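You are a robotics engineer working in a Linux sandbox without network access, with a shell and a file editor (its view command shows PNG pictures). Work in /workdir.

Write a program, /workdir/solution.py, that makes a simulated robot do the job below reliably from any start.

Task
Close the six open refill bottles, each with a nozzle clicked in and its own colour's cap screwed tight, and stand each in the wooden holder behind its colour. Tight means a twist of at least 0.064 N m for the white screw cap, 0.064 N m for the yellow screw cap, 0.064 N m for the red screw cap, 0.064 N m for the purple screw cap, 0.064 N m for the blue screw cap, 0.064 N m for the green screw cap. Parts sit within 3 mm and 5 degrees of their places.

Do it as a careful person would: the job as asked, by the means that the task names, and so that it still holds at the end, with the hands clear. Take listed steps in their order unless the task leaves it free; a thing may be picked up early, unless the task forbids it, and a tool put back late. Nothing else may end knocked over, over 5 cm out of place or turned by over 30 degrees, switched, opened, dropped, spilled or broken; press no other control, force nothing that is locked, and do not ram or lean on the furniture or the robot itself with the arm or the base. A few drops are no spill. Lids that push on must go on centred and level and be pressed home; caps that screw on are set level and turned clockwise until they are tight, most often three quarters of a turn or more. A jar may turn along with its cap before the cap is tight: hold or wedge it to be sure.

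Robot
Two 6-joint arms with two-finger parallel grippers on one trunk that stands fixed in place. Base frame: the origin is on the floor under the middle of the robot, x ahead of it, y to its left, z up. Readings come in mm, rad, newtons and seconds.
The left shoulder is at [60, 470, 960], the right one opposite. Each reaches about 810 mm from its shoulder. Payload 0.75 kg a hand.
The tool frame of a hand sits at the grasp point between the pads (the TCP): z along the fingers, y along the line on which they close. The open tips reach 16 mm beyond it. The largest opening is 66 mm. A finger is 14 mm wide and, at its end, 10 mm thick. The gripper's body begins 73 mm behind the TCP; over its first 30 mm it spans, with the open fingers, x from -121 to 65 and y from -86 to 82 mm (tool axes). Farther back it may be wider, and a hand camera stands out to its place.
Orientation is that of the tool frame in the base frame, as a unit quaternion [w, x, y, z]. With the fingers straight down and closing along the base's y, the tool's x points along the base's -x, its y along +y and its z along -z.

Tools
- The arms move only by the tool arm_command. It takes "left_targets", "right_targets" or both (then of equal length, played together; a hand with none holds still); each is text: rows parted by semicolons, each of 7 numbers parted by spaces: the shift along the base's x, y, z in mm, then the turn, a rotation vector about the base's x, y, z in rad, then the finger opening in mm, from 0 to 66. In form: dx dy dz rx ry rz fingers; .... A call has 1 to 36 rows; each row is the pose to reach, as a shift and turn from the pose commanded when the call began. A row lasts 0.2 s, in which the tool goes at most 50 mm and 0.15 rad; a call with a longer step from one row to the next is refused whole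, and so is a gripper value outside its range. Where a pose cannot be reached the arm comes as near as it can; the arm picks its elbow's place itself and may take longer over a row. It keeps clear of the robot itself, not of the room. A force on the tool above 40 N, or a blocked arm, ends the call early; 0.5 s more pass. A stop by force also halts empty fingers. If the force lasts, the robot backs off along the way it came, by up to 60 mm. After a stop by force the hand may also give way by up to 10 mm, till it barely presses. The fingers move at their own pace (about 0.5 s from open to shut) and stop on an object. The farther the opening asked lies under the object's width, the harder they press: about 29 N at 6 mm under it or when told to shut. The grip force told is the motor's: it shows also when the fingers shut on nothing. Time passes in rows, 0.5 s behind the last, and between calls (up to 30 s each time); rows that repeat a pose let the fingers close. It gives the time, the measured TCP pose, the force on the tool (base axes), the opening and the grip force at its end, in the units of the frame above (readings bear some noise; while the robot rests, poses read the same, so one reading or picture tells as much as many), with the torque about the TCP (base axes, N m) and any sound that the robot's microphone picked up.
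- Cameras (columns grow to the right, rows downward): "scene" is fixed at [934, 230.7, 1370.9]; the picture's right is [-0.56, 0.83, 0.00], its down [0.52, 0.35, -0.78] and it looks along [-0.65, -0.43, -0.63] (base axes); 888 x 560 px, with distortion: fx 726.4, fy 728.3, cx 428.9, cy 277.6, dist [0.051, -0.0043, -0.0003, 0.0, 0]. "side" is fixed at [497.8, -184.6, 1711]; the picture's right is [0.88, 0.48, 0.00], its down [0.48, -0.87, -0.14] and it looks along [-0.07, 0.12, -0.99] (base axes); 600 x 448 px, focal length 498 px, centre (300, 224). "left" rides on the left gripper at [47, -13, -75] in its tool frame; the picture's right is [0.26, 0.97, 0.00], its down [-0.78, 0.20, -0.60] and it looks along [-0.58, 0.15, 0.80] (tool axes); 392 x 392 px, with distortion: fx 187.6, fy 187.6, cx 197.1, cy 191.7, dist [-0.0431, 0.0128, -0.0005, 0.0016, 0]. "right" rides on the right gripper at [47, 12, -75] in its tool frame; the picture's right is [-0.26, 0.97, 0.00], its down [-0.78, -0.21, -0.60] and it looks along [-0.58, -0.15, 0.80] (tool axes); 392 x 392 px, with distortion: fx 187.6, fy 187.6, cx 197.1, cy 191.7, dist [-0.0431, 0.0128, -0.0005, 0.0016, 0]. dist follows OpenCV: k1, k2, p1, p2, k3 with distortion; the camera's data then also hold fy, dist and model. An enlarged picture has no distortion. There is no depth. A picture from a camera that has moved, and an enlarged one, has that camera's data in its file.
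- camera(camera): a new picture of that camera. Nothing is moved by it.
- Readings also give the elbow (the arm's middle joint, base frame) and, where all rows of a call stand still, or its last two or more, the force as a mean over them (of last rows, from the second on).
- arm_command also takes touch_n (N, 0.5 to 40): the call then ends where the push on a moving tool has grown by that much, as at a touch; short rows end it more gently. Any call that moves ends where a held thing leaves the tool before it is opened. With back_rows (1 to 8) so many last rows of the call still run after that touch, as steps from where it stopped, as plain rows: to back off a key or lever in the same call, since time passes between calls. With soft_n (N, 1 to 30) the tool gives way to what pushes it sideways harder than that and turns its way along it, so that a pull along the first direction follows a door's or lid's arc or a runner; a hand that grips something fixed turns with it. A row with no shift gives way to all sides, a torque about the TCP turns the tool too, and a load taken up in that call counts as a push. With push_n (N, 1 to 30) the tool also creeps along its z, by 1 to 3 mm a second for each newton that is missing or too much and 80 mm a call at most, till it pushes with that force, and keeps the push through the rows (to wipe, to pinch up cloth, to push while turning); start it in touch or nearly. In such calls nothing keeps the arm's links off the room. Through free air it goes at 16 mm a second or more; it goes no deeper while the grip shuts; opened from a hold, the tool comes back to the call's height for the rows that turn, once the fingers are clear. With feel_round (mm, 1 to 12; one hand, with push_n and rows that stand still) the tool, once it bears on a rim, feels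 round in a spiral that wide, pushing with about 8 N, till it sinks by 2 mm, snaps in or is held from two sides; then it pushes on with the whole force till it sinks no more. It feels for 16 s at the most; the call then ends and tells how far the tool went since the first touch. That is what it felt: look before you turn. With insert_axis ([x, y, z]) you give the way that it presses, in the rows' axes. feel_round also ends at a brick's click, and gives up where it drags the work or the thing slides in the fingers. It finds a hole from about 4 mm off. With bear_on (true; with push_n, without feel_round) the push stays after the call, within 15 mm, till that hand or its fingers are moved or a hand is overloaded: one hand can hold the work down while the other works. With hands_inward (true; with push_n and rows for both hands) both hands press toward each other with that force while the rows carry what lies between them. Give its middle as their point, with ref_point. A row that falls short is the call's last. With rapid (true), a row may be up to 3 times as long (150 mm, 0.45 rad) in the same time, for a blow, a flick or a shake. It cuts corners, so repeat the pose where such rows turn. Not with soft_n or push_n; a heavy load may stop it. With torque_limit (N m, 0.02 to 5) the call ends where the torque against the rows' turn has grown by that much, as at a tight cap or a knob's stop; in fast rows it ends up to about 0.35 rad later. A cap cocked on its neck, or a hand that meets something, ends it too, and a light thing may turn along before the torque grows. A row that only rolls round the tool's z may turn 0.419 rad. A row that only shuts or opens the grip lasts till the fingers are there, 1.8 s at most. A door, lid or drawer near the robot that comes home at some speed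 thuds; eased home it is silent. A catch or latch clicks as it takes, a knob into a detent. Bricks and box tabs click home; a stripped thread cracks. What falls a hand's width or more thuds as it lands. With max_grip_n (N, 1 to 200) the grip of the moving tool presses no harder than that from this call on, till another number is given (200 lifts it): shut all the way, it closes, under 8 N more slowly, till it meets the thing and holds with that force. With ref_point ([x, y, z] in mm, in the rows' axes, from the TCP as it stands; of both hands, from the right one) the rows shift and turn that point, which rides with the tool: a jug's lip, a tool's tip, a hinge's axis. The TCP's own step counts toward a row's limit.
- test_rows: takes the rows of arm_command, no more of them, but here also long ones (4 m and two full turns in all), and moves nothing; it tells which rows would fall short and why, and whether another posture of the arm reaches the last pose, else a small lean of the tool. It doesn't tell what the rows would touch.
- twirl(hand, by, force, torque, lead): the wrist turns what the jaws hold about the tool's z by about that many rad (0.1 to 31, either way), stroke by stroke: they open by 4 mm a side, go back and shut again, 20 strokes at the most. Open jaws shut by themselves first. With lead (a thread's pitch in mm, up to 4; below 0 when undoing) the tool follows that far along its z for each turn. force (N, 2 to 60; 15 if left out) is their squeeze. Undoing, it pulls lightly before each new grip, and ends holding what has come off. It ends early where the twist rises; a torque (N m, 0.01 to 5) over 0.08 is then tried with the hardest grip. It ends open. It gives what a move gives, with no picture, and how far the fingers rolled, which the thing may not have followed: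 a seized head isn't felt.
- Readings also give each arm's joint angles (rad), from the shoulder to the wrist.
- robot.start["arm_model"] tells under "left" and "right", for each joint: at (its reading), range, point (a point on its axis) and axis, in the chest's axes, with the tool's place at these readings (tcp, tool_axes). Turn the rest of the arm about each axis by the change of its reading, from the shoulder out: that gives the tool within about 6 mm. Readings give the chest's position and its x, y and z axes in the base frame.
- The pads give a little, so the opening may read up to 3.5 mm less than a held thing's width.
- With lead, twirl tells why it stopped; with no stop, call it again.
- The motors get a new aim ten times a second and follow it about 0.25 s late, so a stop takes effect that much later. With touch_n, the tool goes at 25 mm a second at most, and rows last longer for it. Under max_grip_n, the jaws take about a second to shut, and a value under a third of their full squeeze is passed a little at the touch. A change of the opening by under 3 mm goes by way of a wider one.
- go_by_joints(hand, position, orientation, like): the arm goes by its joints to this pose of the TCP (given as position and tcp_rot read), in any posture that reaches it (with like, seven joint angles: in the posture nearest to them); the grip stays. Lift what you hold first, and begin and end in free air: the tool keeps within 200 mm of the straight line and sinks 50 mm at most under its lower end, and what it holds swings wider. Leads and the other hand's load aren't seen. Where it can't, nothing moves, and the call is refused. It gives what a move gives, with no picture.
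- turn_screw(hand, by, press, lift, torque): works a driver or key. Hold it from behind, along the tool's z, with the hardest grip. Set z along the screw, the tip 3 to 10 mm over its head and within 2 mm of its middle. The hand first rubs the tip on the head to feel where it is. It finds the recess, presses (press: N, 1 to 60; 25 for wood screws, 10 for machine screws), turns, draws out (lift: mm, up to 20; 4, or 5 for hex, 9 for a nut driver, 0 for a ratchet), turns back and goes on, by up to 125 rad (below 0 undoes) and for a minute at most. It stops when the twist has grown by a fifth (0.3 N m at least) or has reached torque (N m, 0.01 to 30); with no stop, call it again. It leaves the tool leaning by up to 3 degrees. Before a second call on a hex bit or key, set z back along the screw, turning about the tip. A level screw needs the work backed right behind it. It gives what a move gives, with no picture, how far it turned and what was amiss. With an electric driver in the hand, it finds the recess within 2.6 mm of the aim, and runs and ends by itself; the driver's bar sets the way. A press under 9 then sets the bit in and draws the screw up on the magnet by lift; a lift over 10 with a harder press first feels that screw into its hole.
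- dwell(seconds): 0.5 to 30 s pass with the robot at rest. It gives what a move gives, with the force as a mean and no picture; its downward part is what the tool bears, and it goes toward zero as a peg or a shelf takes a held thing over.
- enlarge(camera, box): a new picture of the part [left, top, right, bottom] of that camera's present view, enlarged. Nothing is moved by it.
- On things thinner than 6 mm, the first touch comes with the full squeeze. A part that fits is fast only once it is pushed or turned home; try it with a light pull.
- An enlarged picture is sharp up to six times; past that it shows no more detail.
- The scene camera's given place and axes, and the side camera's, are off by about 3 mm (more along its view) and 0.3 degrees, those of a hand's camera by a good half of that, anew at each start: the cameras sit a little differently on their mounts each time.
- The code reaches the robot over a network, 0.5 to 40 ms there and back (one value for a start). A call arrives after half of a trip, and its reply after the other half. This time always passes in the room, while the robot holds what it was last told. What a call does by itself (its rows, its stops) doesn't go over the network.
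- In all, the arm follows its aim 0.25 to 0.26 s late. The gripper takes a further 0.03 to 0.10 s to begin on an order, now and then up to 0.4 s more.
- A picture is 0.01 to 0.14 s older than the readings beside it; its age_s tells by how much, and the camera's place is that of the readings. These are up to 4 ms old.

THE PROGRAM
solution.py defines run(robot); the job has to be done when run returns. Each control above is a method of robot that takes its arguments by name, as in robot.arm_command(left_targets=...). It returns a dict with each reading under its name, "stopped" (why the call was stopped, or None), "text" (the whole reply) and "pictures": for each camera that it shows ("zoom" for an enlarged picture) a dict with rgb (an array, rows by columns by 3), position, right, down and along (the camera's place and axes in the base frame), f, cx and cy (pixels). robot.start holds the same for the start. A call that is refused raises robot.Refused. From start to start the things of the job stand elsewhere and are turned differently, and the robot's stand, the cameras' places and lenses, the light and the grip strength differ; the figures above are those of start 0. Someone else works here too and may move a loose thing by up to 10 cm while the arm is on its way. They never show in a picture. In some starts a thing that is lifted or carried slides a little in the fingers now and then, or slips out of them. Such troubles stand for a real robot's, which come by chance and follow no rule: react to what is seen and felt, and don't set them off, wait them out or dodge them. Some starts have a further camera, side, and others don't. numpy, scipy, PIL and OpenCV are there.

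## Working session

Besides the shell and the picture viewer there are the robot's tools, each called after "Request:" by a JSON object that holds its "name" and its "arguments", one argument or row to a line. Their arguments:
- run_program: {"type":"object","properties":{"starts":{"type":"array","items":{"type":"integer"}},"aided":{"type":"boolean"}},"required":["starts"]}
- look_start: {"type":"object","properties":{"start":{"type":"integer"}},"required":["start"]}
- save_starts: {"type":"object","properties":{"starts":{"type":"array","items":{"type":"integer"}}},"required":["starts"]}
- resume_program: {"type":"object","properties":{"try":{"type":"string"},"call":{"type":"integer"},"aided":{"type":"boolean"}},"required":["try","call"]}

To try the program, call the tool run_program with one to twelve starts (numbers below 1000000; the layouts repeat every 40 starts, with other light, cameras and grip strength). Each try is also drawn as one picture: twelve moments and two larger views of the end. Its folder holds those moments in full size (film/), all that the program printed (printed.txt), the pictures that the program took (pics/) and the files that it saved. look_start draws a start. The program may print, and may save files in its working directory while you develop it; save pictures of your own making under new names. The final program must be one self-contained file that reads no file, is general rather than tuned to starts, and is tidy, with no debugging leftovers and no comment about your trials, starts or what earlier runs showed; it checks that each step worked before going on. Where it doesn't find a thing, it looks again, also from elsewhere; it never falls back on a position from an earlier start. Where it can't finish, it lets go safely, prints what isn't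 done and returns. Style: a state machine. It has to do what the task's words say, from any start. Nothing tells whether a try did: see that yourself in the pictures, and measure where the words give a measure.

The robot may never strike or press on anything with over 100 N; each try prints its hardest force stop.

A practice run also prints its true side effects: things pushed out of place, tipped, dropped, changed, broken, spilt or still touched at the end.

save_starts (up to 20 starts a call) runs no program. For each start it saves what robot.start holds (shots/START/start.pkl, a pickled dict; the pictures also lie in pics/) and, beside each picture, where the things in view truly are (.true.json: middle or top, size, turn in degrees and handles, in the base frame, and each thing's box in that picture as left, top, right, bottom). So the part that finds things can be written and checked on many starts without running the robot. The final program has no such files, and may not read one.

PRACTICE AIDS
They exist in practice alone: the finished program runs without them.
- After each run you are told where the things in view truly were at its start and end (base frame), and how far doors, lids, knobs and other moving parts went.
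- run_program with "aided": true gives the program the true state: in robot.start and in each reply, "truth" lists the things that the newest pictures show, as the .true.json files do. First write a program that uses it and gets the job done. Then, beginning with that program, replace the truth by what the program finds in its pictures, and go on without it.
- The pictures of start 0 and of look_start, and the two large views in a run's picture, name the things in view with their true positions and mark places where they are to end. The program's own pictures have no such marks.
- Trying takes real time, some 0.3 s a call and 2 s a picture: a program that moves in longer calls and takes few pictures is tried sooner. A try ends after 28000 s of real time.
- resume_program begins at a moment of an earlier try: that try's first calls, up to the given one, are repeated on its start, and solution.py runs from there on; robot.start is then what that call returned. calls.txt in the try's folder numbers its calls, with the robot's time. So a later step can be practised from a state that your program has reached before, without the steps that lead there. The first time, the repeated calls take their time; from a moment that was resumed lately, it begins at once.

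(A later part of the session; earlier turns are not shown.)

```bash
cd /workdir; cat src/p1_geometry.py src/p2_shapes.py src/p3_belief.py
```

```text
import collections
import contextlib
import itertools

import cv2
import numpy as np
from scipy.optimize import linear_sum_assignment
from scipy.spatial import ConvexHull
from scipy.spatial.transform import Rotation

# ---------------------------------------------------------------------------
# Geometry. Lengths are in mm, angles in rad; a pose is (position, axes).
# ---------------------------------------------------------------------------

X, Y, Z = np.eye(3)
DOWN = np.diag([-1.0, 1.0, -1.0])
TABLE = 750.0


def unit(v):
    return v / np.maximum(np.linalg.norm(v, axis=-1, keepdims=True), 1e-12)


def norm(v):
    return np.linalg.norm(v, axis=-1)


def turn(vector):
    """Rotation matrix of a rotation vector."""
    return cv2.Rodrigues(np.array(vector, float))[0]


def turn_of(axes):
    """Rotation vector of a rotation matrix."""
    return Rotation.from_matrix(axes).as_rotvec()


def swing(start, end):
    """The least rotation that takes one direction to another."""
    normal = np.cross(start, end)
    if norm(normal) < 1e-9:
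        normal = np.cross(start, [0.6, 0.8, 0.1]) * 1e-9
    return turn(unit(normal) * np.arctan2(norm(normal), start @ end))


def compose(outer, inner):
    return outer[0] + (outer[1] @ inner[0][..., None])[..., 0], outer[1] @ inner[1]


def invert(pose):
    return -pose[1].T @ pose[0], pose[1].T


def place(pose, points):
    return points @ pose[1].T + pose[0]


def gap(pose, origin):
    """Shift and turn that lead from origin to pose."""
    return np.r_[pose[0] - origin[0], turn_of(pose[1] @ origin[1].T)]


def shifted(pose, shift):
    return pose[0] + shift, pose[1]


def corners(xs, ys, zs):
    return np.array(list(itertools.product(xs, ys, zs)), float)


class Block:
    """A convex body, given by its corners."""

    def __init__(self, points):
        self.points = np.array(points, float)
        self.middle = self.points.mean(0)
        self.extent = norm(self.points - self.middle).max()
        self.planes = np.unique(ConvexHull(self.points).equations.round(5), axis=0)

    def distance(self, points):
        return (points @ self.planes[:, :3].T + self.planes[:, 3]).max(-1)

    def hides(self, points, eye, margin):
        """Which of the points does the body, grown by margin, hide from the eye?"""
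        near = self.planes[:, :3] @ eye + self.planes[:, 3] - margin
        rate = (points - eye) @ self.planes[:, :3].T
        cross = -near / np.where(abs(rate) < 1e-9, 1e-9, rate)
        enter = np.where(rate < 0, cross, 0).max(-1)
        return enter < np.where(rate < 0, 1, cross).min(-1).clip(max=1)


# ---------------------------------------------------------------------------
# The robot's build. Joint angles of the left arm are mirrored to the right's.
# ---------------------------------------------------------------------------

SIDES = ("left", "right")
SHOULDER = {"left": np.array([60.0, 470.0, 960.0]), "right": np.array([60.0, -470.0, 960.0])}
JOINT_SIGN = {"left": np.array([-1, 1, 1, -1, 1, -1]), "right": np.ones(6)}
JOINT_AXES = (Z, Y, Y, Z, Y, Z)
LINKS = np.array([[0, 0, 0], [59.55, 0, 300], [0, 0, 300], [0, 0, 0], [0, 0, 0], [0, 0, 199.7]])
JOINT_LOW = np.array([-3.05, -1.81, 0.28, -2.2, 0.12, -3.05])
JOINT_HIGH = np.array([3.05, 1.3, 3.1, 2.2, 2.2, 3.05])
MASSES = ((1, 0.8, (20, 0, 210)), (2, 0.8, (0, 0, 120)), (3, 0.41, (0, 0, -50)),
          (4, 0.115, (0, 0, 45)), (5, 0.6, (-12, 0, 95)))
OPEN = 66.0

BLADE = Block([[8.5, 0, 15], [-1.7, 0, 15], [8.5, 2, 15], [-1.7, 2, 15],
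               [19, 5.5, -39], [19, 24, -39], [-21, 5.5, -39], [-21, 24, -39]])
KNUCKLE = Block([[19, 5.5, -38], [19, 25, -38], [-21, 5.5, -38], [-21, 25, -38],
                 [26, 6.5, -48], [26, 28, -48], [-28, 6.5, -54], [-28, 28, -54],
                 [26, 7, -58], [26, 28, -58], [-19, 8, -73], [-19, 28, -73],
                 [19, 8, -68], [19, 28, -68]])
PALM = (Block(corners((-30, 30), (-86, 86), (-103, -73))),
        Block(corners((-121, -30), (-35, 35), (-150, -80))),
        Block(corners((-35, 35), (-45, 45), (-230, -103))))
LENS = Block(corners((30, 66), (-31, 31), (-103, -70)))
UPPER_ARM = Block(corners((-35, 75), (-45, 45), (-40, 330)))
FOREARM = Block(corners((-30, 30), (-45, 45), (-30, 330)))
BASE = Block(corners((-300, 182), (-620, 620), (765, 835)))


def chain(side, joints):
    """Poses of the six links, and of the tool."""
    poses, point, axes = [], SHOULDER[side], np.eye(3)
    for angle, axis, link in zip(joints, JOINT_AXES, LINKS):
        axes = axes @ turn(axis * angle)
        poses.append((point, axes))
        point = point + axes @ link
    return poses + [(point, axes)]


def forward(side, joints):
    return chain(side, joints)[-1]


def jacobian(side, joints):
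    """Shift and turn of the tool for each joint's turn."""
    *links, (tool, _) = chain(side, joints)
    axes = np.array([link[1] @ axis for link, axis in zip(links, JOINT_AXES)])
    return np.c_[np.cross(axes, tool - np.array([link[0] for link in links])), axes].T


def inverse(side, pose):
    """Joint angles for one or many tool poses, with the elbow up; NaN out of reach."""
    wrist = pose[0] - pose[1] @ LINKS[5] - SHOULDER[side]
    upper, fore = norm(LINKS[1]), norm(LINKS[2])
    kink = np.arctan2(LINKS[1, 0], LINKS[1, 2])
    cosine = (norm(wrist) ** 2 - upper ** 2 - fore ** 2) / (2 * upper * fore)
    bend = np.arccos(np.where(abs(cosine) > 1, np.nan, cosine))
    lean = (np.arctan2(norm(wrist[..., :2]), wrist[..., 2]) - kink
            - np.arctan2(fore * np.sin(bend), upper + fore * cosine))
    out, pitch = unit(wrist * [1, 1, 0]), (lean + bend + kink)[..., None]
    rest = np.stack([out * np.cos(pitch) - Z * np.sin(pitch), np.cross(Z, out),
                     out * np.sin(pitch) + Z * np.cos(pitch)], -2) @ pose[1]
    return np.stack([np.arctan2(out[..., 1], out[..., 0]), lean, bend + kink,
                     np.arctan2(rest[..., 1, 2], rest[..., 0, 2]), np.arccos(np.clip(rest[..., 2, 2], -1, 1)),
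                     np.arctan2(rest[..., 2, 1], -rest[..., 2, 0])], -1)


def gravity_torque(side, joints):
    links = chain(side, joints)
    torque = np.zeros(6)
    for index, mass, centre in MASSES:
        point = place(links[index], np.array(centre, float))
        for joint in range(1, index + 1):
            origin, axes = links[joint]
            axis, lever = axes @ JOINT_AXES[joint], point - origin
            torque[joint] += 9.81e-3 * mass * (lever[0] * axis[1] - lever[1] * axis[0])
    return torque


def finger_parts(opening):
    """The fingers' bodies, each with its (mirrored) pose in the tool frame."""
    return [(block, (Y * sign * opening / 2, np.diag([1.0, sign, 1.0])))
            for sign in (-1, 1) for block in (BLADE, KNUCKLE)]


def hand_parts(opening):
    return finger_parts(opening) + [(block, (np.zeros(3), np.eye(3))) for block in PALM]


# ---------------------------------------------------------------------------
# The shapes of the job's things. Each stands on its origin, z up.
# ---------------------------------------------------------------------------

class Lathe:
    """A solid of revolution: (radius, height) pairs from foot to top.

    Rings are further edges seen from above; slant is how far its top dips when it lies.
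    """

    def __init__(self, profile, rings=(), slant=0.0):
        self.profile = np.array(profile, float)
        self.rings, self.slant = rings, slant
        self.radius, self.top = self.profile.max(0)
        self.middle = Z * (self.profile[0, 1] + self.top) / 2
        self.extent = np.hypot(self.radius, self.top - self.middle[2])
        self.heights = np.maximum.accumulate(self.profile[:, 1]) + np.arange(len(profile)) * 1e-6

    def radius_at(self, height):
        return np.interp(height, self.heights, self.profile[:, 0], 0, 0)

    def lowest(self, pose):
        """The height of its lowest point at a pose."""
        axis = pose[1][:, 2]
        return pose[0][2] + (self.profile @ [-norm(axis[:2]), axis[2]]).min()

    def lying(self, heading):
        """The pose in which it lies on the table, with its middle over the origin."""
        axes = turn(Z * heading) @ turn(Y * (np.pi / 2 + self.slant))
        pose = -axes @ self.middle, axes
        return shifted(pose, Z * (TABLE - self.lowest(pose)))

    def hides(self, points, eye, margin=-0.25):
        """Which of the points does the solid, grown by margin, hide from the eye?"""
        rays = unit(eye - points)
        nearest = ((self.middle - points) * rays).sum(1)
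        steps = (nearest[:, None] + np.linspace(-1, 1, 48) * self.extent).clip(min=0.8)
        probes = points[:, None] + rays[:, None] * steps[..., None]
        height = probes[..., 2]
        within = np.hypot(probes[..., 0], probes[..., 1]) < self.radius_at(height) + margin
        return (within & (height > self.heights[0] + 0.25) & (height < self.top - 0.25)).any(1)

    def outline(self, eye, step):
        """Points, tangents and outward normals of the edges that the eye sees."""
        profile, away, bearing = self.profile, norm(eye[:2]) + 1e-6, np.arctan2(eye[1], eye[0])
        runs = np.diff(profile, axis=0)
        along = unit(runs)
        normals = np.c_[along[:, 1], -along[:, 0]]
        rows = []

        def add(at, angles, tangent, normal):
            rows.append(np.column_stack(np.broadcast_arrays(at[0], at[1], angles, *tangent, *normal)))

        def circle(radius):
            count = max(8, int(2 * np.pi * radius / step))
            return (np.arange(count) + 0.5) * 2 * np.pi / count

        for i, (radius, height) in enumerate(profile[:-1]):
            if normals[i, 0] > 1e-3:
                cosine = (radius - normals[i, 1] * (eye[2] - height) / normals[i, 0]) / away
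                if abs(cosine) < 1:
                    count = max(1, round(norm(runs[i]) / step))
                    at = profile[i] + np.outer((np.arange(count) + 0.5) / count, runs[i])
                    for sign in (-1, 1):
                        add(at.T, sign * np.arccos(cosine), (*along[i], 0), normals[i])
            if i and along[i - 1] @ normals[i] > 0:
                angles = circle(radius)
                facing = [n[0] * (away * np.cos(angles) - radius) + n[1] * (eye[2] - height) > 0
                          for n in normals[i - 1:i + 1]]
                add(profile[i], angles[facing[0] != facing[1]], (0, 0, 1), normals[i - 1] + normals[i])
        for ring in self.rings:
            if eye[2] > ring[1]:
                add(ring, circle(ring[0]), (0, 0, 1), (-1, 0))
        radius, height, angle, out, up, around, normal_out, normal_up = np.concatenate(rows).T
        radial = np.c_[np.cos(angle + bearing), np.sin(angle + bearing), 0 * angle]
        points = radial * radius[:, None] + np.outer(height, Z)
        tangents = radial * out[:, None] + np.outer(up, Z) + np.cross(Z, radial) * around[:, None]
        normals = radial * normal_out[:, None] + np.outer(normal_up, Z)
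        seen = ~self.hides(points, eye)
        return points[seen], tangents[seen], normals[seen]

    def balls(self):
        """Centres and radii of balls that fill the solid, for clearance checks."""
        heights = np.arange(self.heights[0] + 2, self.top, 3.0)
        radii = np.minimum(self.radius_at(heights), self.top - heights + 1)
        return np.outer(heights, Z), radii


class Rack:
    """The holder: x points from its labels to its holes, y along it."""
    half = np.array([27.0, 138.0, 0.0])
    top = 24.0
    floor = 6.0
    holes = np.c_[np.full(6, 6.0), (np.arange(6) - 2.5) * 45, np.full(6, 24.0)]
    hole_radius = 16.2
    labels = holes - X * 25.1
    label_half = np.array([5.6, 15.0, 0.0])
    middle = Z * 12
    extent = 142.0
    block = Block(corners((-27, 27), (-138, 138), (0, 24)))

    def hides(self, points, eye, margin=-0.25):
        """Which of the points does it hide from the eye? What stands in a hole shows through its mouth."""
        exits = points + (eye - points) * ((self.top - points[:, 2:]) / (eye[2] - points[:, 2:])).clip(0, 1)
        inside = [norm((at[:, None] - self.holes)[..., :2]) < self.hole_radius - 1 for at in (points, exits)]
        return self.block.hides(points, eye, margin) & ~(inside[0] & inside[1]).any(1)

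    def outline(self, eye, step):
        """Points, tangents and normals of the rims of the top, the labels and the holes."""
        rows = []
        for centre, half in [(Z * self.top, self.half)] + [(at, self.label_half) for at in self.labels]:
            for normal, tangent in ((X, Y), (-X, Y), (Y, X), (-Y, X)):
                length = half @ tangent - 1.5
                for run in np.linspace(-length, length, max(2, int(length / step))):
                    rows.append([centre + normal * half + tangent * run, tangent, normal])
        for angle in np.linspace(0, 2 * np.pi, max(12, int(80 / step)), endpoint=False):
            radial = np.array([np.cos(angle), np.sin(angle), 0])
            rows += [[hole + radial * self.hole_radius, np.cross(Z, radial), -radial] for hole in self.holes]
        return np.array(rows).transpose(1, 0, 2)

    def balls(self):
        centres = corners(np.linspace(-23, 23, 7), np.linspace(-134, 134, 35), (20,))
        return centres, np.full(len(centres), 4.5)


BODY = [[0, 0], [12, 0], [13.4, 0.7], [14, 2], [14, 49.3], [13.4, 52.5], [11, 54.9], [8, 55.9], [7.45, 56.5]]
NECK = [[7.45, 70]]
PLUG = [[0, 0], [4.4, 0], [5.5, 2.5], [5.5, 7.9]]
SPOUT = [[7.3, 7.9], [7.3, 9.4], [6.0, 9.5], [6.0, 18.2], [2.45, 22.5], [1.3, 30.8], [0, 30.8]]
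SHELL = [[12.3, 0], [13.3, 1.2], [13.2, 5], [12.7, 5.5], [12.3, 22], [11.2, 24.5], [6.9, 30],
         [6.2, 36], [4.9, 39], [0, 40.3]]
MOUTH = 70.0
NOZZLE_SEAT = MOUTH - PLUG[-1][1]
CAP_REST, CAP_SEAT, PITCH = 62.0, 56.0, 3.0
NOZZLE_FOOT = TABLE + 5.4


def raised(profile, height):
    return [[radius, z + height] for radius, z in profile]


BOTTLE = Lathe(BODY + NECK + [[0, MOUTH]], rings=[(5.6, MOUTH), BODY[-1]])
NOZZLE = Lathe(PLUG + SPOUT, slant=0.14)
RACKED_NOZZLE = Lathe([[0, PLUG[-1][1]]] + SPOUT)
CAP = Lathe([[0, 0]] + SHELL, slant=0.05)
PLUGGED_BOTTLE = Lathe(BODY + NECK + raised(SPOUT[1:], NOZZLE_SEAT), rings=[BODY[-1]])
CLOSED_BOTTLE = Lathe(BODY[:-1] + raised(SHELL, CAP_SEAT))
HOLDER = Rack()


# ---------------------------------------------------------------------------
# What is known of the world: one Kalman filter over the arms' reading errors,
# the cameras' mounts and the poses of the things, fed by outlines in pictures.
# ---------------------------------------------------------------------------

class Belief:
    """The filter's mean and covariance, handed out in slices."""

    def __init__(self):
        self.mean, self.cov = np.zeros(0), np.zeros((0, 0))

    def claim(self, count):
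        start = len(self.mean)
        self.mean, self.cov = np.pad(self.mean, (0, count)), np.pad(self.cov, (0, count))
        return slice(start, start + count)

    def restart(self, part, sigma):
        self.mean[part] = self.cov[part] = self.cov[:, part] = 0
        self.loosen(part, sigma)

    def loosen(self, part, sigma):
        self.cov[part, part] += np.diag(np.square(sigma))

    def copy(self):
        return self.mean.copy(), self.cov.copy()

    def restore(self, copy):
        self.mean, self.cov = (array.copy() for array in copy)

    def fade(self, part, sigma, keep):
        self.mean[part] *= keep
        self.cov[part] *= keep
        self.cov[:, part] *= keep
        self.loosen(part, np.multiply(sigma, np.sqrt(1 - keep ** 2)))


def spread(shift, angle):
    return np.r_[np.broadcast_to(shift, 3), np.broadcast_to(angle, 3)]


def carried(slope, lever):
    """The slope of a pose, carried over to a point that is fixed to it."""
    return np.r_[slope[:3] + np.cross(slope[3:].T, lever).T, slope[3:]]


class Frame:
    """An uncertain pose, in the base frame or riding on a parent."""

    def __init__(self, belief, pose, sigma, parent=None):
        self.belief, self.part = belief, belief.claim(6)
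        self.restart(pose, sigma, parent)

    def restart(self, pose, sigma, parent=None):
        self.origin, self.parent = pose, parent
        self.belief.restart(self.part, sigma)

    def local(self):
        error = self.belief.mean[self.part]
        return self.origin[0] + error[:3], turn(error[3:]) @ self.origin[1]

    def pose(self):
        return compose(self.parent.pose(), self.local()) if self.parent else self.local()

    def slope(self):
        """How the pose in the base frame changes with the filter's state."""
        slope, axes = np.zeros((6, len(self.belief.mean))), np.eye(3)
        if self.parent:
            axes = self.parent.pose()[1]
            slope = carried(self.parent.slope(), axes @ self.local()[0])
        slope[:, self.part] = np.kron(np.eye(2), axes)
        return slope

    def hand_over(self, parent, sigma):
        """From now on ride on another parent (None: rest in the room)."""
        belief, pose, slope = self.belief, self.pose(), self.slope()
        if parent:
            outer = parent.pose()
            slope = np.kron(np.eye(2), outer[1].T) @ (slope - carried(parent.slope(), pose[0] - outer[0]))
            pose = compose(invert(outer), pose)
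        cross = slope @ belief.cov
        belief.cov[self.part], belief.cov[:, self.part] = cross, cross.T
        belief.cov[self.part, self.part] = cross @ slope.T
        belief.mean[self.part] = 0
        belief.loosen(self.part, sigma)
        self.origin, self.parent = pose, parent


class Thing(Frame):
    """A part of the job: placed once it has been found, and seen until pictures lack it."""

    def __init__(self, belief, kind, colour, shape):
        super().__init__(belief, (np.zeros(3), np.eye(3)), np.zeros(6))
        self.kind, self.colour, self.shape = kind, colour, shape
        self.placed = self.seen = self.shaky = self.clicked = False
        self.witnesses, self.misses, self.grip = [], 0, None

    def __str__(self):
        return self.kind if self.kind in ("nozzle", "holder") else f"{self.colour} {self.kind}"

    def middle(self):
        return place(self.pose(), self.shape.middle)

    def whole(self):
        """Its shape with nothing of it sunk in the tray."""
        return NOZZLE if self.shape is RACKED_NOZZLE else self.shape

    def lean(self):
        return np.arccos(np.clip(self.pose()[1][2, 2], -1, 1))

    def lies(self):
        return self.lean() > 0.7

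    def held(self):
        return isinstance(self.parent, Arm)

    def play(self):
        """How far it may have been nudged, or have slid in the fingers; only a shaky hold lets it swing."""
        if self.held() and self.shaky:
            return spread([2.5, 0.2, 2.5], [0.01, 0.07, 0.01])
        if self.held():
            return spread(0.3 + 2.2 * abs(self.local()[1][:, 2]), [0.005, 0.015, 0.005])
        if self.parent:
            return spread([1.5, 1.5, 0.5] if self.kind == "bottle" else [0.3, 0.3, 1.5], [0.02, 0.02, 0])
        if self.lies():
            return spread(3, [0.08, 0.08, 0.15])
        return spread([3, 3, 0], [0, 0, 0.015 * (self.kind == "holder")])

    def turn_up(self, pose, sigma):
        """It has been found anew, by itself on the bench."""
        self.restart(pose, sigma)
        self.placed = self.seen = True
        self.witnesses, self.misses = [], 0

    def loosen(self, sigma):
        self.belief.loosen(self.part, sigma)

    def unsettle(self, camera, guess=None):
        """It is not quite where a camera should see it; only a hand's own camera sees a slide for sure."""
        if guess:
            self.belief.mean[self.part] = gap(guess, self.origin)
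        if self.held() and camera is not self.parent.camera:
            self.belief.loosen(self.parent.slack, 2.5 * SLACK)
            self.loosen(0.4 * self.play())
        else:
            self.loosen(self.play())

    def confirm(self, eye):
        """A picture from this place shows it where it is thought to be."""
        self.seen, self.misses = True, 0
        if all(unit(eye - self.middle()) @ way < 0.96 for way in self.witnesses):
            self.witnesses.append(unit(eye - self.middle()))

    def miss(self):
        """A picture that should show it does not."""
        self.misses += 1
        self.seen &= self.misses < min(2, len(self.witnesses))
```

```bash
cd /workdir; cat src/p3c_views.py src/p4_arm.py
```

```text
# ---------------------------------------------------------------------------
# Pictures, and the outlines that things make in them.
# ---------------------------------------------------------------------------

HUES = {"red": (5, 22), "yellow": (55, 22), "green": (122, 42), "blue": (213, 26), "purple": (266, 34)}
COLOURS = (*HUES, "white")
STILL = np.zeros((1, 1, 2))
FINE_FIT, GOOD_FIT, POOR_FIT = 0.58, 0.42, 0.19


def ramp(value, low, high):
    return np.clip((value - low) / (high - low), 0, 1)


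def balanced(rgb):
    """The picture without the cast that its grey parts show."""
    top = rgb.max(2)
    grey = rgb[(rgb.min(2) > 0.62 * top) & (top > 40) & (top < 200)]
    if len(grey) < 100:
        return rgb
    cast = np.median(grey / grey.mean(1, keepdims=True), 0)
    return np.clip(rgb * cast ** (ramp(rgb.min(2, keepdims=True), 170, 250) - 1), 0, 255).astype(np.float32)


def tint(rgb, colour):
    """How much each pixel is of a colour, from 0 to 1."""
    hue, saturation, value = cv2.split(cv2.cvtColor(rgb / 255, cv2.COLOR_RGB2HSV))
    if colour == "white":
        coloured = np.max([tint(rgb, other) for other in HUES], 0)
        return (1 - coloured) * ramp(saturation, 0.36, 0.22) * ramp(value, 0.12, 0.25)
    middle, width = HUES[colour]
    depth = ramp(saturation + 0.15 * ramp(value, 0.85, 1) * (colour == "yellow"), 0.22, 0.4)
    return ramp(abs((hue - middle + 180) % 360 - 180), width, 0.6 * width) * depth * ramp(value, 0.05, 0.15)


def grain(rgb):
    """The direction of the edges, as a vector of twice its angle and of a length under 1."""
    across, down = (cv2.Sobel(rgb, -1, 1 - k, k) / 8 for k in (0, 1))
    uu, vv, uv = (across ** 2).sum(2), (down ** 2).sum(2), (across * down).sum(2)
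    return cv2.GaussianBlur(np.dstack([uu - vv, 2 * uv]) / (uu + vv + 40)[..., None], (0, 0), 0.6)


def sample(image, pixels):
    return cv2.remap(image, pixels.astype(np.float32), None, cv2.INTER_LINEAR)


def lattice(reach, step):
    """A square grid of plane offsets."""
    run = np.arange(-int(reach / step), int(reach / step) + 1) * step
    return np.dstack(np.meshgrid(run, run))


class View:
    """A picture with its camera."""

    def __init__(self, picture, camera):
        self.camera, self.rgb = camera, np.ascontiguousarray(picture["rgb"])
        self.size = np.array(self.rgb.shape[1::-1])
        self.focal = np.array([picture["f"], picture.get("fy", picture["f"])], float)
        self.centre = np.array([picture["cx"], picture["cy"]], float) - 0.5
        self.lens = np.array(picture.get("dist", np.zeros(5)), float)
        self.smooth = cv2.GaussianBlur(self.rgb.astype(np.float32), (0, 0), 0.7)
        self.layers = {}
        self.aim()

    def aim(self):
        self.eye, self.axes = self.camera.pose()

    def pixels(self, points):
        local = (points - self.eye) @ self.axes
        depth = np.maximum(local[..., 2], 1.0)
        u, v = local[..., 0] / depth, local[..., 1] / depth
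        if self.lens.any():
            k1, k2, p1, p2, k3 = self.lens
            r2 = np.minimum(u * u + v * v, 3)
            gain = 1 + r2 * (k1 + r2 * (k2 + r2 * k3))
            u, v = (u * gain + 2 * p1 * u * v + p2 * (r2 + 2 * u * u),
                    v * gain + p1 * (r2 + 2 * v * v) + 2 * p2 * u * v)
        return np.stack([u, v], -1) * self.focal + self.centre

    def scale(self, point):
        """Pixels to a millimetre at a point."""
        return self.focal[0] / max((point - self.eye) @ self.axes[:, 2], 1.0)

    def contains(self, pixels, margin=3):
        return ((pixels > margin) & (pixels < self.size - 1 - margin)).all(-1)

    def layer(self, name, shrink):
        """The picture at a smaller size: as it is ("rgb"), its "grain", or the tint of a colour."""
        if (name, shrink) not in self.layers:
            if name == "rgb":
                small = cv2.resize(self.rgb.astype(np.float32), None, None, 1 / shrink, 1 / shrink, cv2.INTER_AREA)
                image = balanced(cv2.GaussianBlur(small, (0, 0), 0.6))
            else:
                rgb = self.layer("rgb", shrink)
                image = grain(rgb) if name == "grain" else tint(rgb, name)
            self.layers[name, shrink] = image
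        return self.layers[name, shrink]

    def probe(self, name, pixels, scale):
        """A layer's values at pixels, made as coarse as suits things of this scale."""
        shrink = 1.5 ** max(0, round(np.log(scale / 1.3) / np.log(1.5)))
        return sample(self.layer(name, shrink), (pixels + 0.5) / shrink - 0.5)

    def edges(self, pixels, normals, reach):
        """Offset and strength of the likeliest edge along each normal."""
        steps = np.arange(-np.ceil(reach) - 1.5, np.ceil(reach) + 1.6, 0.5)
        line = sample(self.smooth, np.clip(pixels[:, None] + normals[:, None] * steps[:, None], 0, self.size - 1))
        contrast, steps = norm(line[:, 4:] - line[:, :-4]), steps[2:-2]
        before, here, after = contrast[:, :-2], contrast[:, 1:-1], contrast[:, 2:]
        peak = (here >= after) & (here > before)
        best = np.argmax(np.sqrt(here) * peak * np.exp(-0.5 * (steps[1:-1] / reach) ** 2), 1)
        before, here, after, peak = (a[np.arange(len(best)), best] for a in (before, here, after, peak))
        nudge = 0.25 * (before - after) / np.minimum(before - 2 * here + after, -1e-6)
        return steps[1:-1][best] + nudge * peak, here * peak


class Outline:
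    """The visible part of the outline that a shape at a pose has in a view."""

    def __init__(self, view, shape, colour, pose, screens=(), step=2.0):
        self.view, self.shape, self.colour, self.pose = view, shape, colour, pose
        self.scale = view.scale(place(pose, shape.middle))
        points, tangents, normals = shape.outline(place(invert(pose), view.eye), step)
        world = place(pose, points)
        pixels = view.pixels(world)
        seen = view.contains(pixels)
        for screen, at, margin in screens:
            if seen.any():
                back = invert(at)
                seen[seen] = ~screen.hides(place(back, world[seen]), place(back, view.eye), margin)
        self.share, self.points, self.world, self.spots = seen.mean(), points[seen], world[seen], pixels[seen]
        run = unit(self.motion(tangents[seen] @ pose[1].T))
        across = run[:, ::-1] * [1, -1]
        outward = (self.motion(normals[seen] @ pose[1].T) * across).sum(1)
        self.normals = across * np.where(outward < 0, -1, 1)[:, None]
        self.rates = np.stack([self.motion(axis) for axis in np.eye(3)], -1)

    def motion(self, direction):
        """How fast the points move in the picture as they move along a direction."""
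        return (self.view.pixels(self.world + 0.05 * direction) - self.spots) / 0.05

    def likeness(self, colour, offsets=STILL):
        """How surely the inside is of a colour, for each row of pixel offsets."""
        inside = self.spots + offsets - self.normals * max(2.2 * self.scale, 1.8)
        share = self.view.probe(colour, inside, self.scale).mean(1)
        return ramp(share, 0.55, 0.85) if colour == "white" else ramp(share, 0.05, 0.3)

    def scores(self, offsets=STILL):
        """How well the outline suits edges and colour, for each row of pixel offsets."""
        (u, v), field = self.normals.T, self.view.probe("grain", self.spots + offsets, self.scale)
        edges = field.reshape(len(field), -1) @ np.c_[u * u - v * v, 2 * u * v].ravel().astype(np.float32) / len(u)
        return edges * self.likeness(self.colour, offsets) if self.colour else edges

    def level_scores(self, shifts):
        """The scores for level shifts of the shape."""
        return self.scores(np.tensordot(shifts, self.rates[..., :2], (1, 2)))

    def slide(self, reach):
        """The best score, and its pose, within a level shift of this reach."""
        shifts = lattice(reach, 0.75).reshape(-1, 2)
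        scores = self.level_scores(shifts)
        return scores.max(), shifted(self.pose, np.r_[shifts[scores.argmax()], 0])


class Trace(Outline):
    """A thing's outline, tied to the filter's state."""

    def __init__(self, view, thing, screens):
        step = max(0.8, 2.5 / view.scale(thing.middle()))
        super().__init__(view, thing.shape, None if thing.held() else thing.colour, thing.pose(), screens, step)
        self.thing, self.screens, self.coarse = thing, screens, max(1.0, self.scale / 3)
        rates = np.einsum("ni,nij->nj", self.normals, self.rates)
        self.rows = np.c_[rates, np.cross(self.world - self.pose[0], rates)]
        self.slope = thing.slope() - carried(view.camera.slope(), self.pose[0] - view.eye)

    def pixels(self):
        return self.view.pixels(place(self.thing.pose(), self.points))

    def agreement(self, matched):
        """How much of the outline is matched: in all, and across the direction in which it is least."""
        share, normals, prior = matched.mean(), self.normals, 4 * np.eye(2)
        ratio = np.linalg.solve(normals.T @ normals + prior, normals[matched].T @ normals[matched] + share * prior)
        return np.sqrt(share * abs(np.linalg.eigvals(ratio)).min())

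    def slid(self):
        """The pose between the pads that suits the edges best, if a held thing has slid or swung far."""
        tool, (point, axes), shaky = self.thing.parent.pose(), self.thing.local(), self.thing.shaky
        ways = np.array([np.cross(Y, axes[:, 2]) * shaky, axes[:, 2]])
        shifts, found = lattice(4, 1).reshape(-1, 2) @ ways, []
        for angle, run in itertools.product(np.arange(-4, 5) * 3.5 / self.shape.extent if shaky else (0,),
                                            range(0, int(self.shape.extent), 8)):
            pose = compose((np.zeros(3), turn(Y * angle)), (point - axes[:, 2] * run, axes))
            outline = Outline(self.view, self.shape, None, compose(tool, pose), self.screens)
            if outline.share > 0.5 * self.share and len(outline.points) > 15:
                scores = outline.scores(np.tensordot(shifts @ tool[1].T, outline.rates, (1, 2)))
                found.append((scores.max() - 0.05 * abs(angle), shifted(pose, shifts[scores.argmax()])))
        pose = max(found, key=lambda entry: entry[0], default=(0, (point, axes)))[1]
        return pose if norm(gap(pose, (point, axes)) / spread(3, 0.1)) > 1 else None

    def strayed(self, fit):
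        """May an outline that fits this badly belong a few millimetres off?"""
        if fit > FINE_FIT or self.share < 0.3 or len(self.points) < 20:
            return False
        shifts = lattice(7 * self.scale, self.coarse).reshape(-1, 1, 2)
        scores = self.scores(shifts + self.pixels() - self.spots)
        here = scores[norm(shifts[:, 0]) < 1.5 * self.coarse].max()
        return scores.max() > max(0.3, here + 0.1 * (fit > GOOD_FIT) - 0.01)

    def doubt(self, cov):
        """Standard deviation of the outline's place in the picture, in pixels."""
        local = self.slope @ cov @ self.slope.T
        return np.sqrt(np.einsum("ni,ij,nj->n", self.rows, local, self.rows).max())

    def evidence(self, offsets, weights, blur):
        """Information on the filter's state from outline offsets that share errors of pose and size."""
        rows = np.c_[self.rows, np.full(len(offsets), self.scale)]
        matrix, vector = rows.T @ (rows * weights[:, None]), rows.T @ (weights * offsets)
        shared = 0.08 + blur / self.scale
        damp = np.linalg.inv(np.eye(7) + matrix * np.r_[spread(shared, 0.003), shared] ** 2)
        return self.slope.T @ (damp @ matrix)[:6, :6] @ self.slope, self.slope.T @ (damp @ vector)[:6]


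# ---------------------------------------------------------------------------
# An arm: its readings, their errors, and moves that allow for soft joints.
# ---------------------------------------------------------------------------

SOFTNESS = np.array([3.0, 2.3, 2.1, 20.0, 6.0, 20.0]) * 1e-3
GIVE = np.array([3.0, 2.6, 3.8, 20.0, 8.0, 0.0]) * 1e-6
FRICTION = np.array([2.0, 5.0, 4.0, 1.5, 2.0, 2.0]) * 1e-3
LOAD_FRICTION = np.array([0, 1.2, 0, 0, 0, 0]) * 1e-3
ERROR_PRIOR = np.r_[0.05, 0.03, 0.03, 0.05, 0.05, 0.05, 9, 9, 4, 0.012, 0.012, 0.012]
SLACK = spread(0.5, 0.002)
TOUCH = 6.0


class Trouble(Exception):
    """A step did not work out."""


def camera_pose(picture):
    axes = np.c_[picture["right"], picture["down"], picture["along"]]
    return np.array(picture["position"], float), Rotation.from_matrix(axes).as_matrix()


class Arm:
    def __init__(self, robot, side, belief):
        self.robot, self.side, self.belief = robot, side, belief
        self.errors, self.slack = belief.claim(12), belief.claim(6)
        belief.restart(self.errors, ERROR_PRIOR)
        belief.restart(self.slack, SLACK)
        self.joints = None
        self.read(robot.start)
        mount = compose(invert(forward(side, self.joints)), camera_pose(robot.start["pictures"][side]))
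        self.camera = Frame(belief, mount, spread(1.3, 0.003), self)
        self.command, self.opening = self.joints + self.lag(self.joints, 0), OPEN
        self.heading, self.trim = np.zeros((2, 6))
        self.reached = self.joints

    def read(self, reply):
        side = self.side
        w, *xyz = reply[side + "_tcp_rot"]
        pose = np.array(reply[side + "_position"], float), Rotation.from_quat([*xyz, w]).as_matrix()
        joints = np.delete(reply[side + "_joint angles"], 2) * JOINT_SIGN[side]
        weights = 1 / spread(0.08, 0.0007)
        matrix = np.r_[jacobian(side, joints) * weights[:, None], np.eye(6) / 0.0006]
        misfit = np.r_[gap(pose, forward(side, joints)) * weights, np.zeros(6)]
        joints = joints + np.linalg.lstsq(matrix, misfit, rcond=None)[0]
        if self.joints is not None:
            self.belief.fade(self.slack, SLACK, np.exp(-norm(joints - self.joints) / 1.5))
        self.joints, self.stopped, self.fresh = joints, reply.get("stopped"), True
        self.snapped = "snap" in reply.get("text", "").partition("heard")[2]
        self.force, self.moment = np.array(reply[side + "_force"]), np.array(reply[side + "_moment"])
        self.width, self.squeeze = reply[side + "_grip_width"], reply[side + "_grasp_force"]

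    def footing(self):
        """The true pose of the frame in which the readings are reckoned."""
        errors = self.belief.mean[self.errors]
        axes = turn(errors[9:])
        return SHOULDER[self.side] + errors[6:9] - axes @ SHOULDER[self.side], axes

    def pose(self, joints=None):
        """Where the tool truly is at these joint readings."""
        joints = self.joints if joints is None else joints
        slack = self.belief.mean[self.slack]
        point, axes = compose(self.footing(), forward(self.side, joints + self.belief.mean[self.errors][:6]))
        return point + slack[:3], turn(slack[3:]) @ axes

    def bodies(self, fingers_only=False):
        """The arm's blocks with their poses."""
        tool = self.pose()
        parts = finger_parts(self.width) if fingers_only else hand_parts(self.width)
        links = chain(self.side, self.joints)
        limbs = [] if fingers_only else [(UPPER_ARM, links[1]), (FOREARM, links[2])]
        return [(block, compose(tool, at)) for block, at in parts] + limbs

    def slope(self):
        slope = np.zeros((6, len(self.belief.mean)))
        by_joints = jacobian(self.side, self.joints + self.belief.mean[self.errors][:6])
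        by_footing = carried(np.eye(6), self.pose()[0] - SHOULDER[self.side])
        slope[:, self.errors] = np.c_[np.kron(np.eye(2), self.footing()[1]) @ by_joints, by_footing]
        slope[:, self.slack] = np.eye(6)
        return slope

    def solve(self, pose, margin=0.0):
        """The joint readings at which the tool truly has one or many poses; NaN where it cannot."""
        slack = self.belief.mean[self.slack]
        pose = compose(invert(self.footing()), (pose[0] - slack[:3], turn(-slack[3:]) @ pose[1]))
        joints = inverse(self.side, pose) - self.belief.mean[self.errors][:6]
        fits = ((joints > JOINT_LOW + margin) & (joints < JOINT_HIGH - margin)).all(-1, keepdims=True)
        return np.where(fits, joints, np.nan)

    def lag(self, joints, heading):
        """How far the command must lead joints that move this way."""
        torque = gravity_torque(self.side, joints)
        return -SOFTNESS * torque + heading * (FRICTION + LOAD_FRICTION * abs(torque))

    def send(self, commands, opening=None, **options):
        """Play joint commands as rows; tells whether they ran to their end."""
        self.opening = self.opening if opening is None else opening
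        for first in range(0, len(commands), 36):
            origin, batch = forward(self.side, self.command), commands[first:first + 36]
            rows = "; ".join(" ".join(f"{value:.5f}" for value in (*gap(forward(self.side, joints), origin),
                                                                   self.opening)) for joints in batch)
            reply = self.robot.arm_command(**{self.side + "_targets": rows}, **options)
            self.read(reply)
            self.command, self.reached = batch[-1], self.joints
            meant = self.command - self.lag(self.joints, 0)
            short = norm(forward(self.side, meant)[0] - forward(self.side, self.joints)[0])
            if self.stopped or short > 45 + 2 * norm(self.force) or abs(meant - self.joints).max() > 0.3:
                self.command, self.heading = self.joints + self.lag(self.joints, 0), np.zeros(6)
                return False
        return True

    def divide(self, start, end, pace):
        """Joint commands from start to end in steps that a row can take."""
        for count in itertools.count(1):
            steps = np.linspace(start, end, count + 1)
            poses = [forward(self.side, joints) for joints in steps]
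            gaps = np.array([gap(b, a) for a, b in zip(poses, poses[1:])])
            if norm(gaps[:, :3]).max() < pace and norm(gaps[:, 3:]).max() < 0.135:
                return list(steps[1:])

    def follow(self, path, opening=None, pace=40.0, pressed=False):
        """Lead the joints through these readings, ahead by their sag, their friction and a trim.

        The trim is what the last command led by beyond that, unless the tool is pressed on something.
        A slow move first takes up the friction, so that all joints set off together.
        """
        start, last, commands = self.joints, self.joints, [self.command]
        if not pressed:
            self.trim = self.command - self.reached - self.lag(self.reached, self.heading)
        for joints in path:
            change = joints - last
            wanted = np.sign(change) * np.where(abs(change) > 0.01, 1.0, 0.8)
            reverses = (abs(change) > 5e-4) & (wanted * (wanted - self.heading) > 0)
            self.heading = np.where(reverses, wanted, self.heading)
            if pace < 10 and reverses.any():
                commands += self.divide(commands[-1], last + self.trim + self.lag(last, self.heading), 10)
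            commands += self.divide(commands[-1], joints + self.trim + self.lag(joints, self.heading), pace)
            last = joints
        done = self.send(commands[1:], opening)
        moved = (self.joints - start) * self.heading > 5e-4
        self.heading = np.where(moved, np.sign(self.heading), self.heading)
        return done

    def push(self, shift, force, roll=0.0):
        """Shift and turn the tool by a little, and make it bear down with a force."""
        rates = jacobian(self.side, self.joints)
        change = np.linalg.solve(rates, shift) - GIVE * rates[2] * 0.8 * (force - self.force[2])
        change[5] += roll
        self.heading = np.zeros(6)
        return self.send(self.divide(self.command, self.command + change, 6))

    def grip(self, opening, **options):
        return self.send([self.command], opening, **options)

    def line(self, pose):
        """Joint readings along the straight way to a pose."""
        start = self.pose()
        way = gap(pose, start)
        count = int(max(norm(way[:3]) / 30, norm(way[3:]) / 0.11)) + 1
        path = [self.solve((start[0] + way[:3] * part, turn(way[3:] * part) @ start[1]))
                for part in np.linspace(0, 1, count + 1)[1:]]
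        if np.isnan(path).any():
            raise Trouble(f"the {self.side} arm cannot reach that far")
        return path

    def glide(self, pose, **options):
        return self.follow(self.line(pose), **options)

    def near(self, pose, tolerance):
        miss = gap(self.pose(), pose)
        return norm(miss[:3] * [1, 1, 0.55]) < tolerance and norm(miss[3:]) < 0.02

    def settle(self, pose, tolerance):
        """Glide to a pose and correct until the tool is within the tolerance, but stay above what it lands on."""
        landed = False
        for attempt in range(8):
            if self.near(pose, tolerance * (1 + 0.08 * attempt)) and not landed:
                break
            if not self.glide(pose, pressed=landed):
                return False
            rest = self.pose()[0][2] - pose[0][2]
            landed = self.force[2] > TOUCH and rest > -1
            pose = shifted(pose, Z * (rest + 1.5) * landed)
        return True
```

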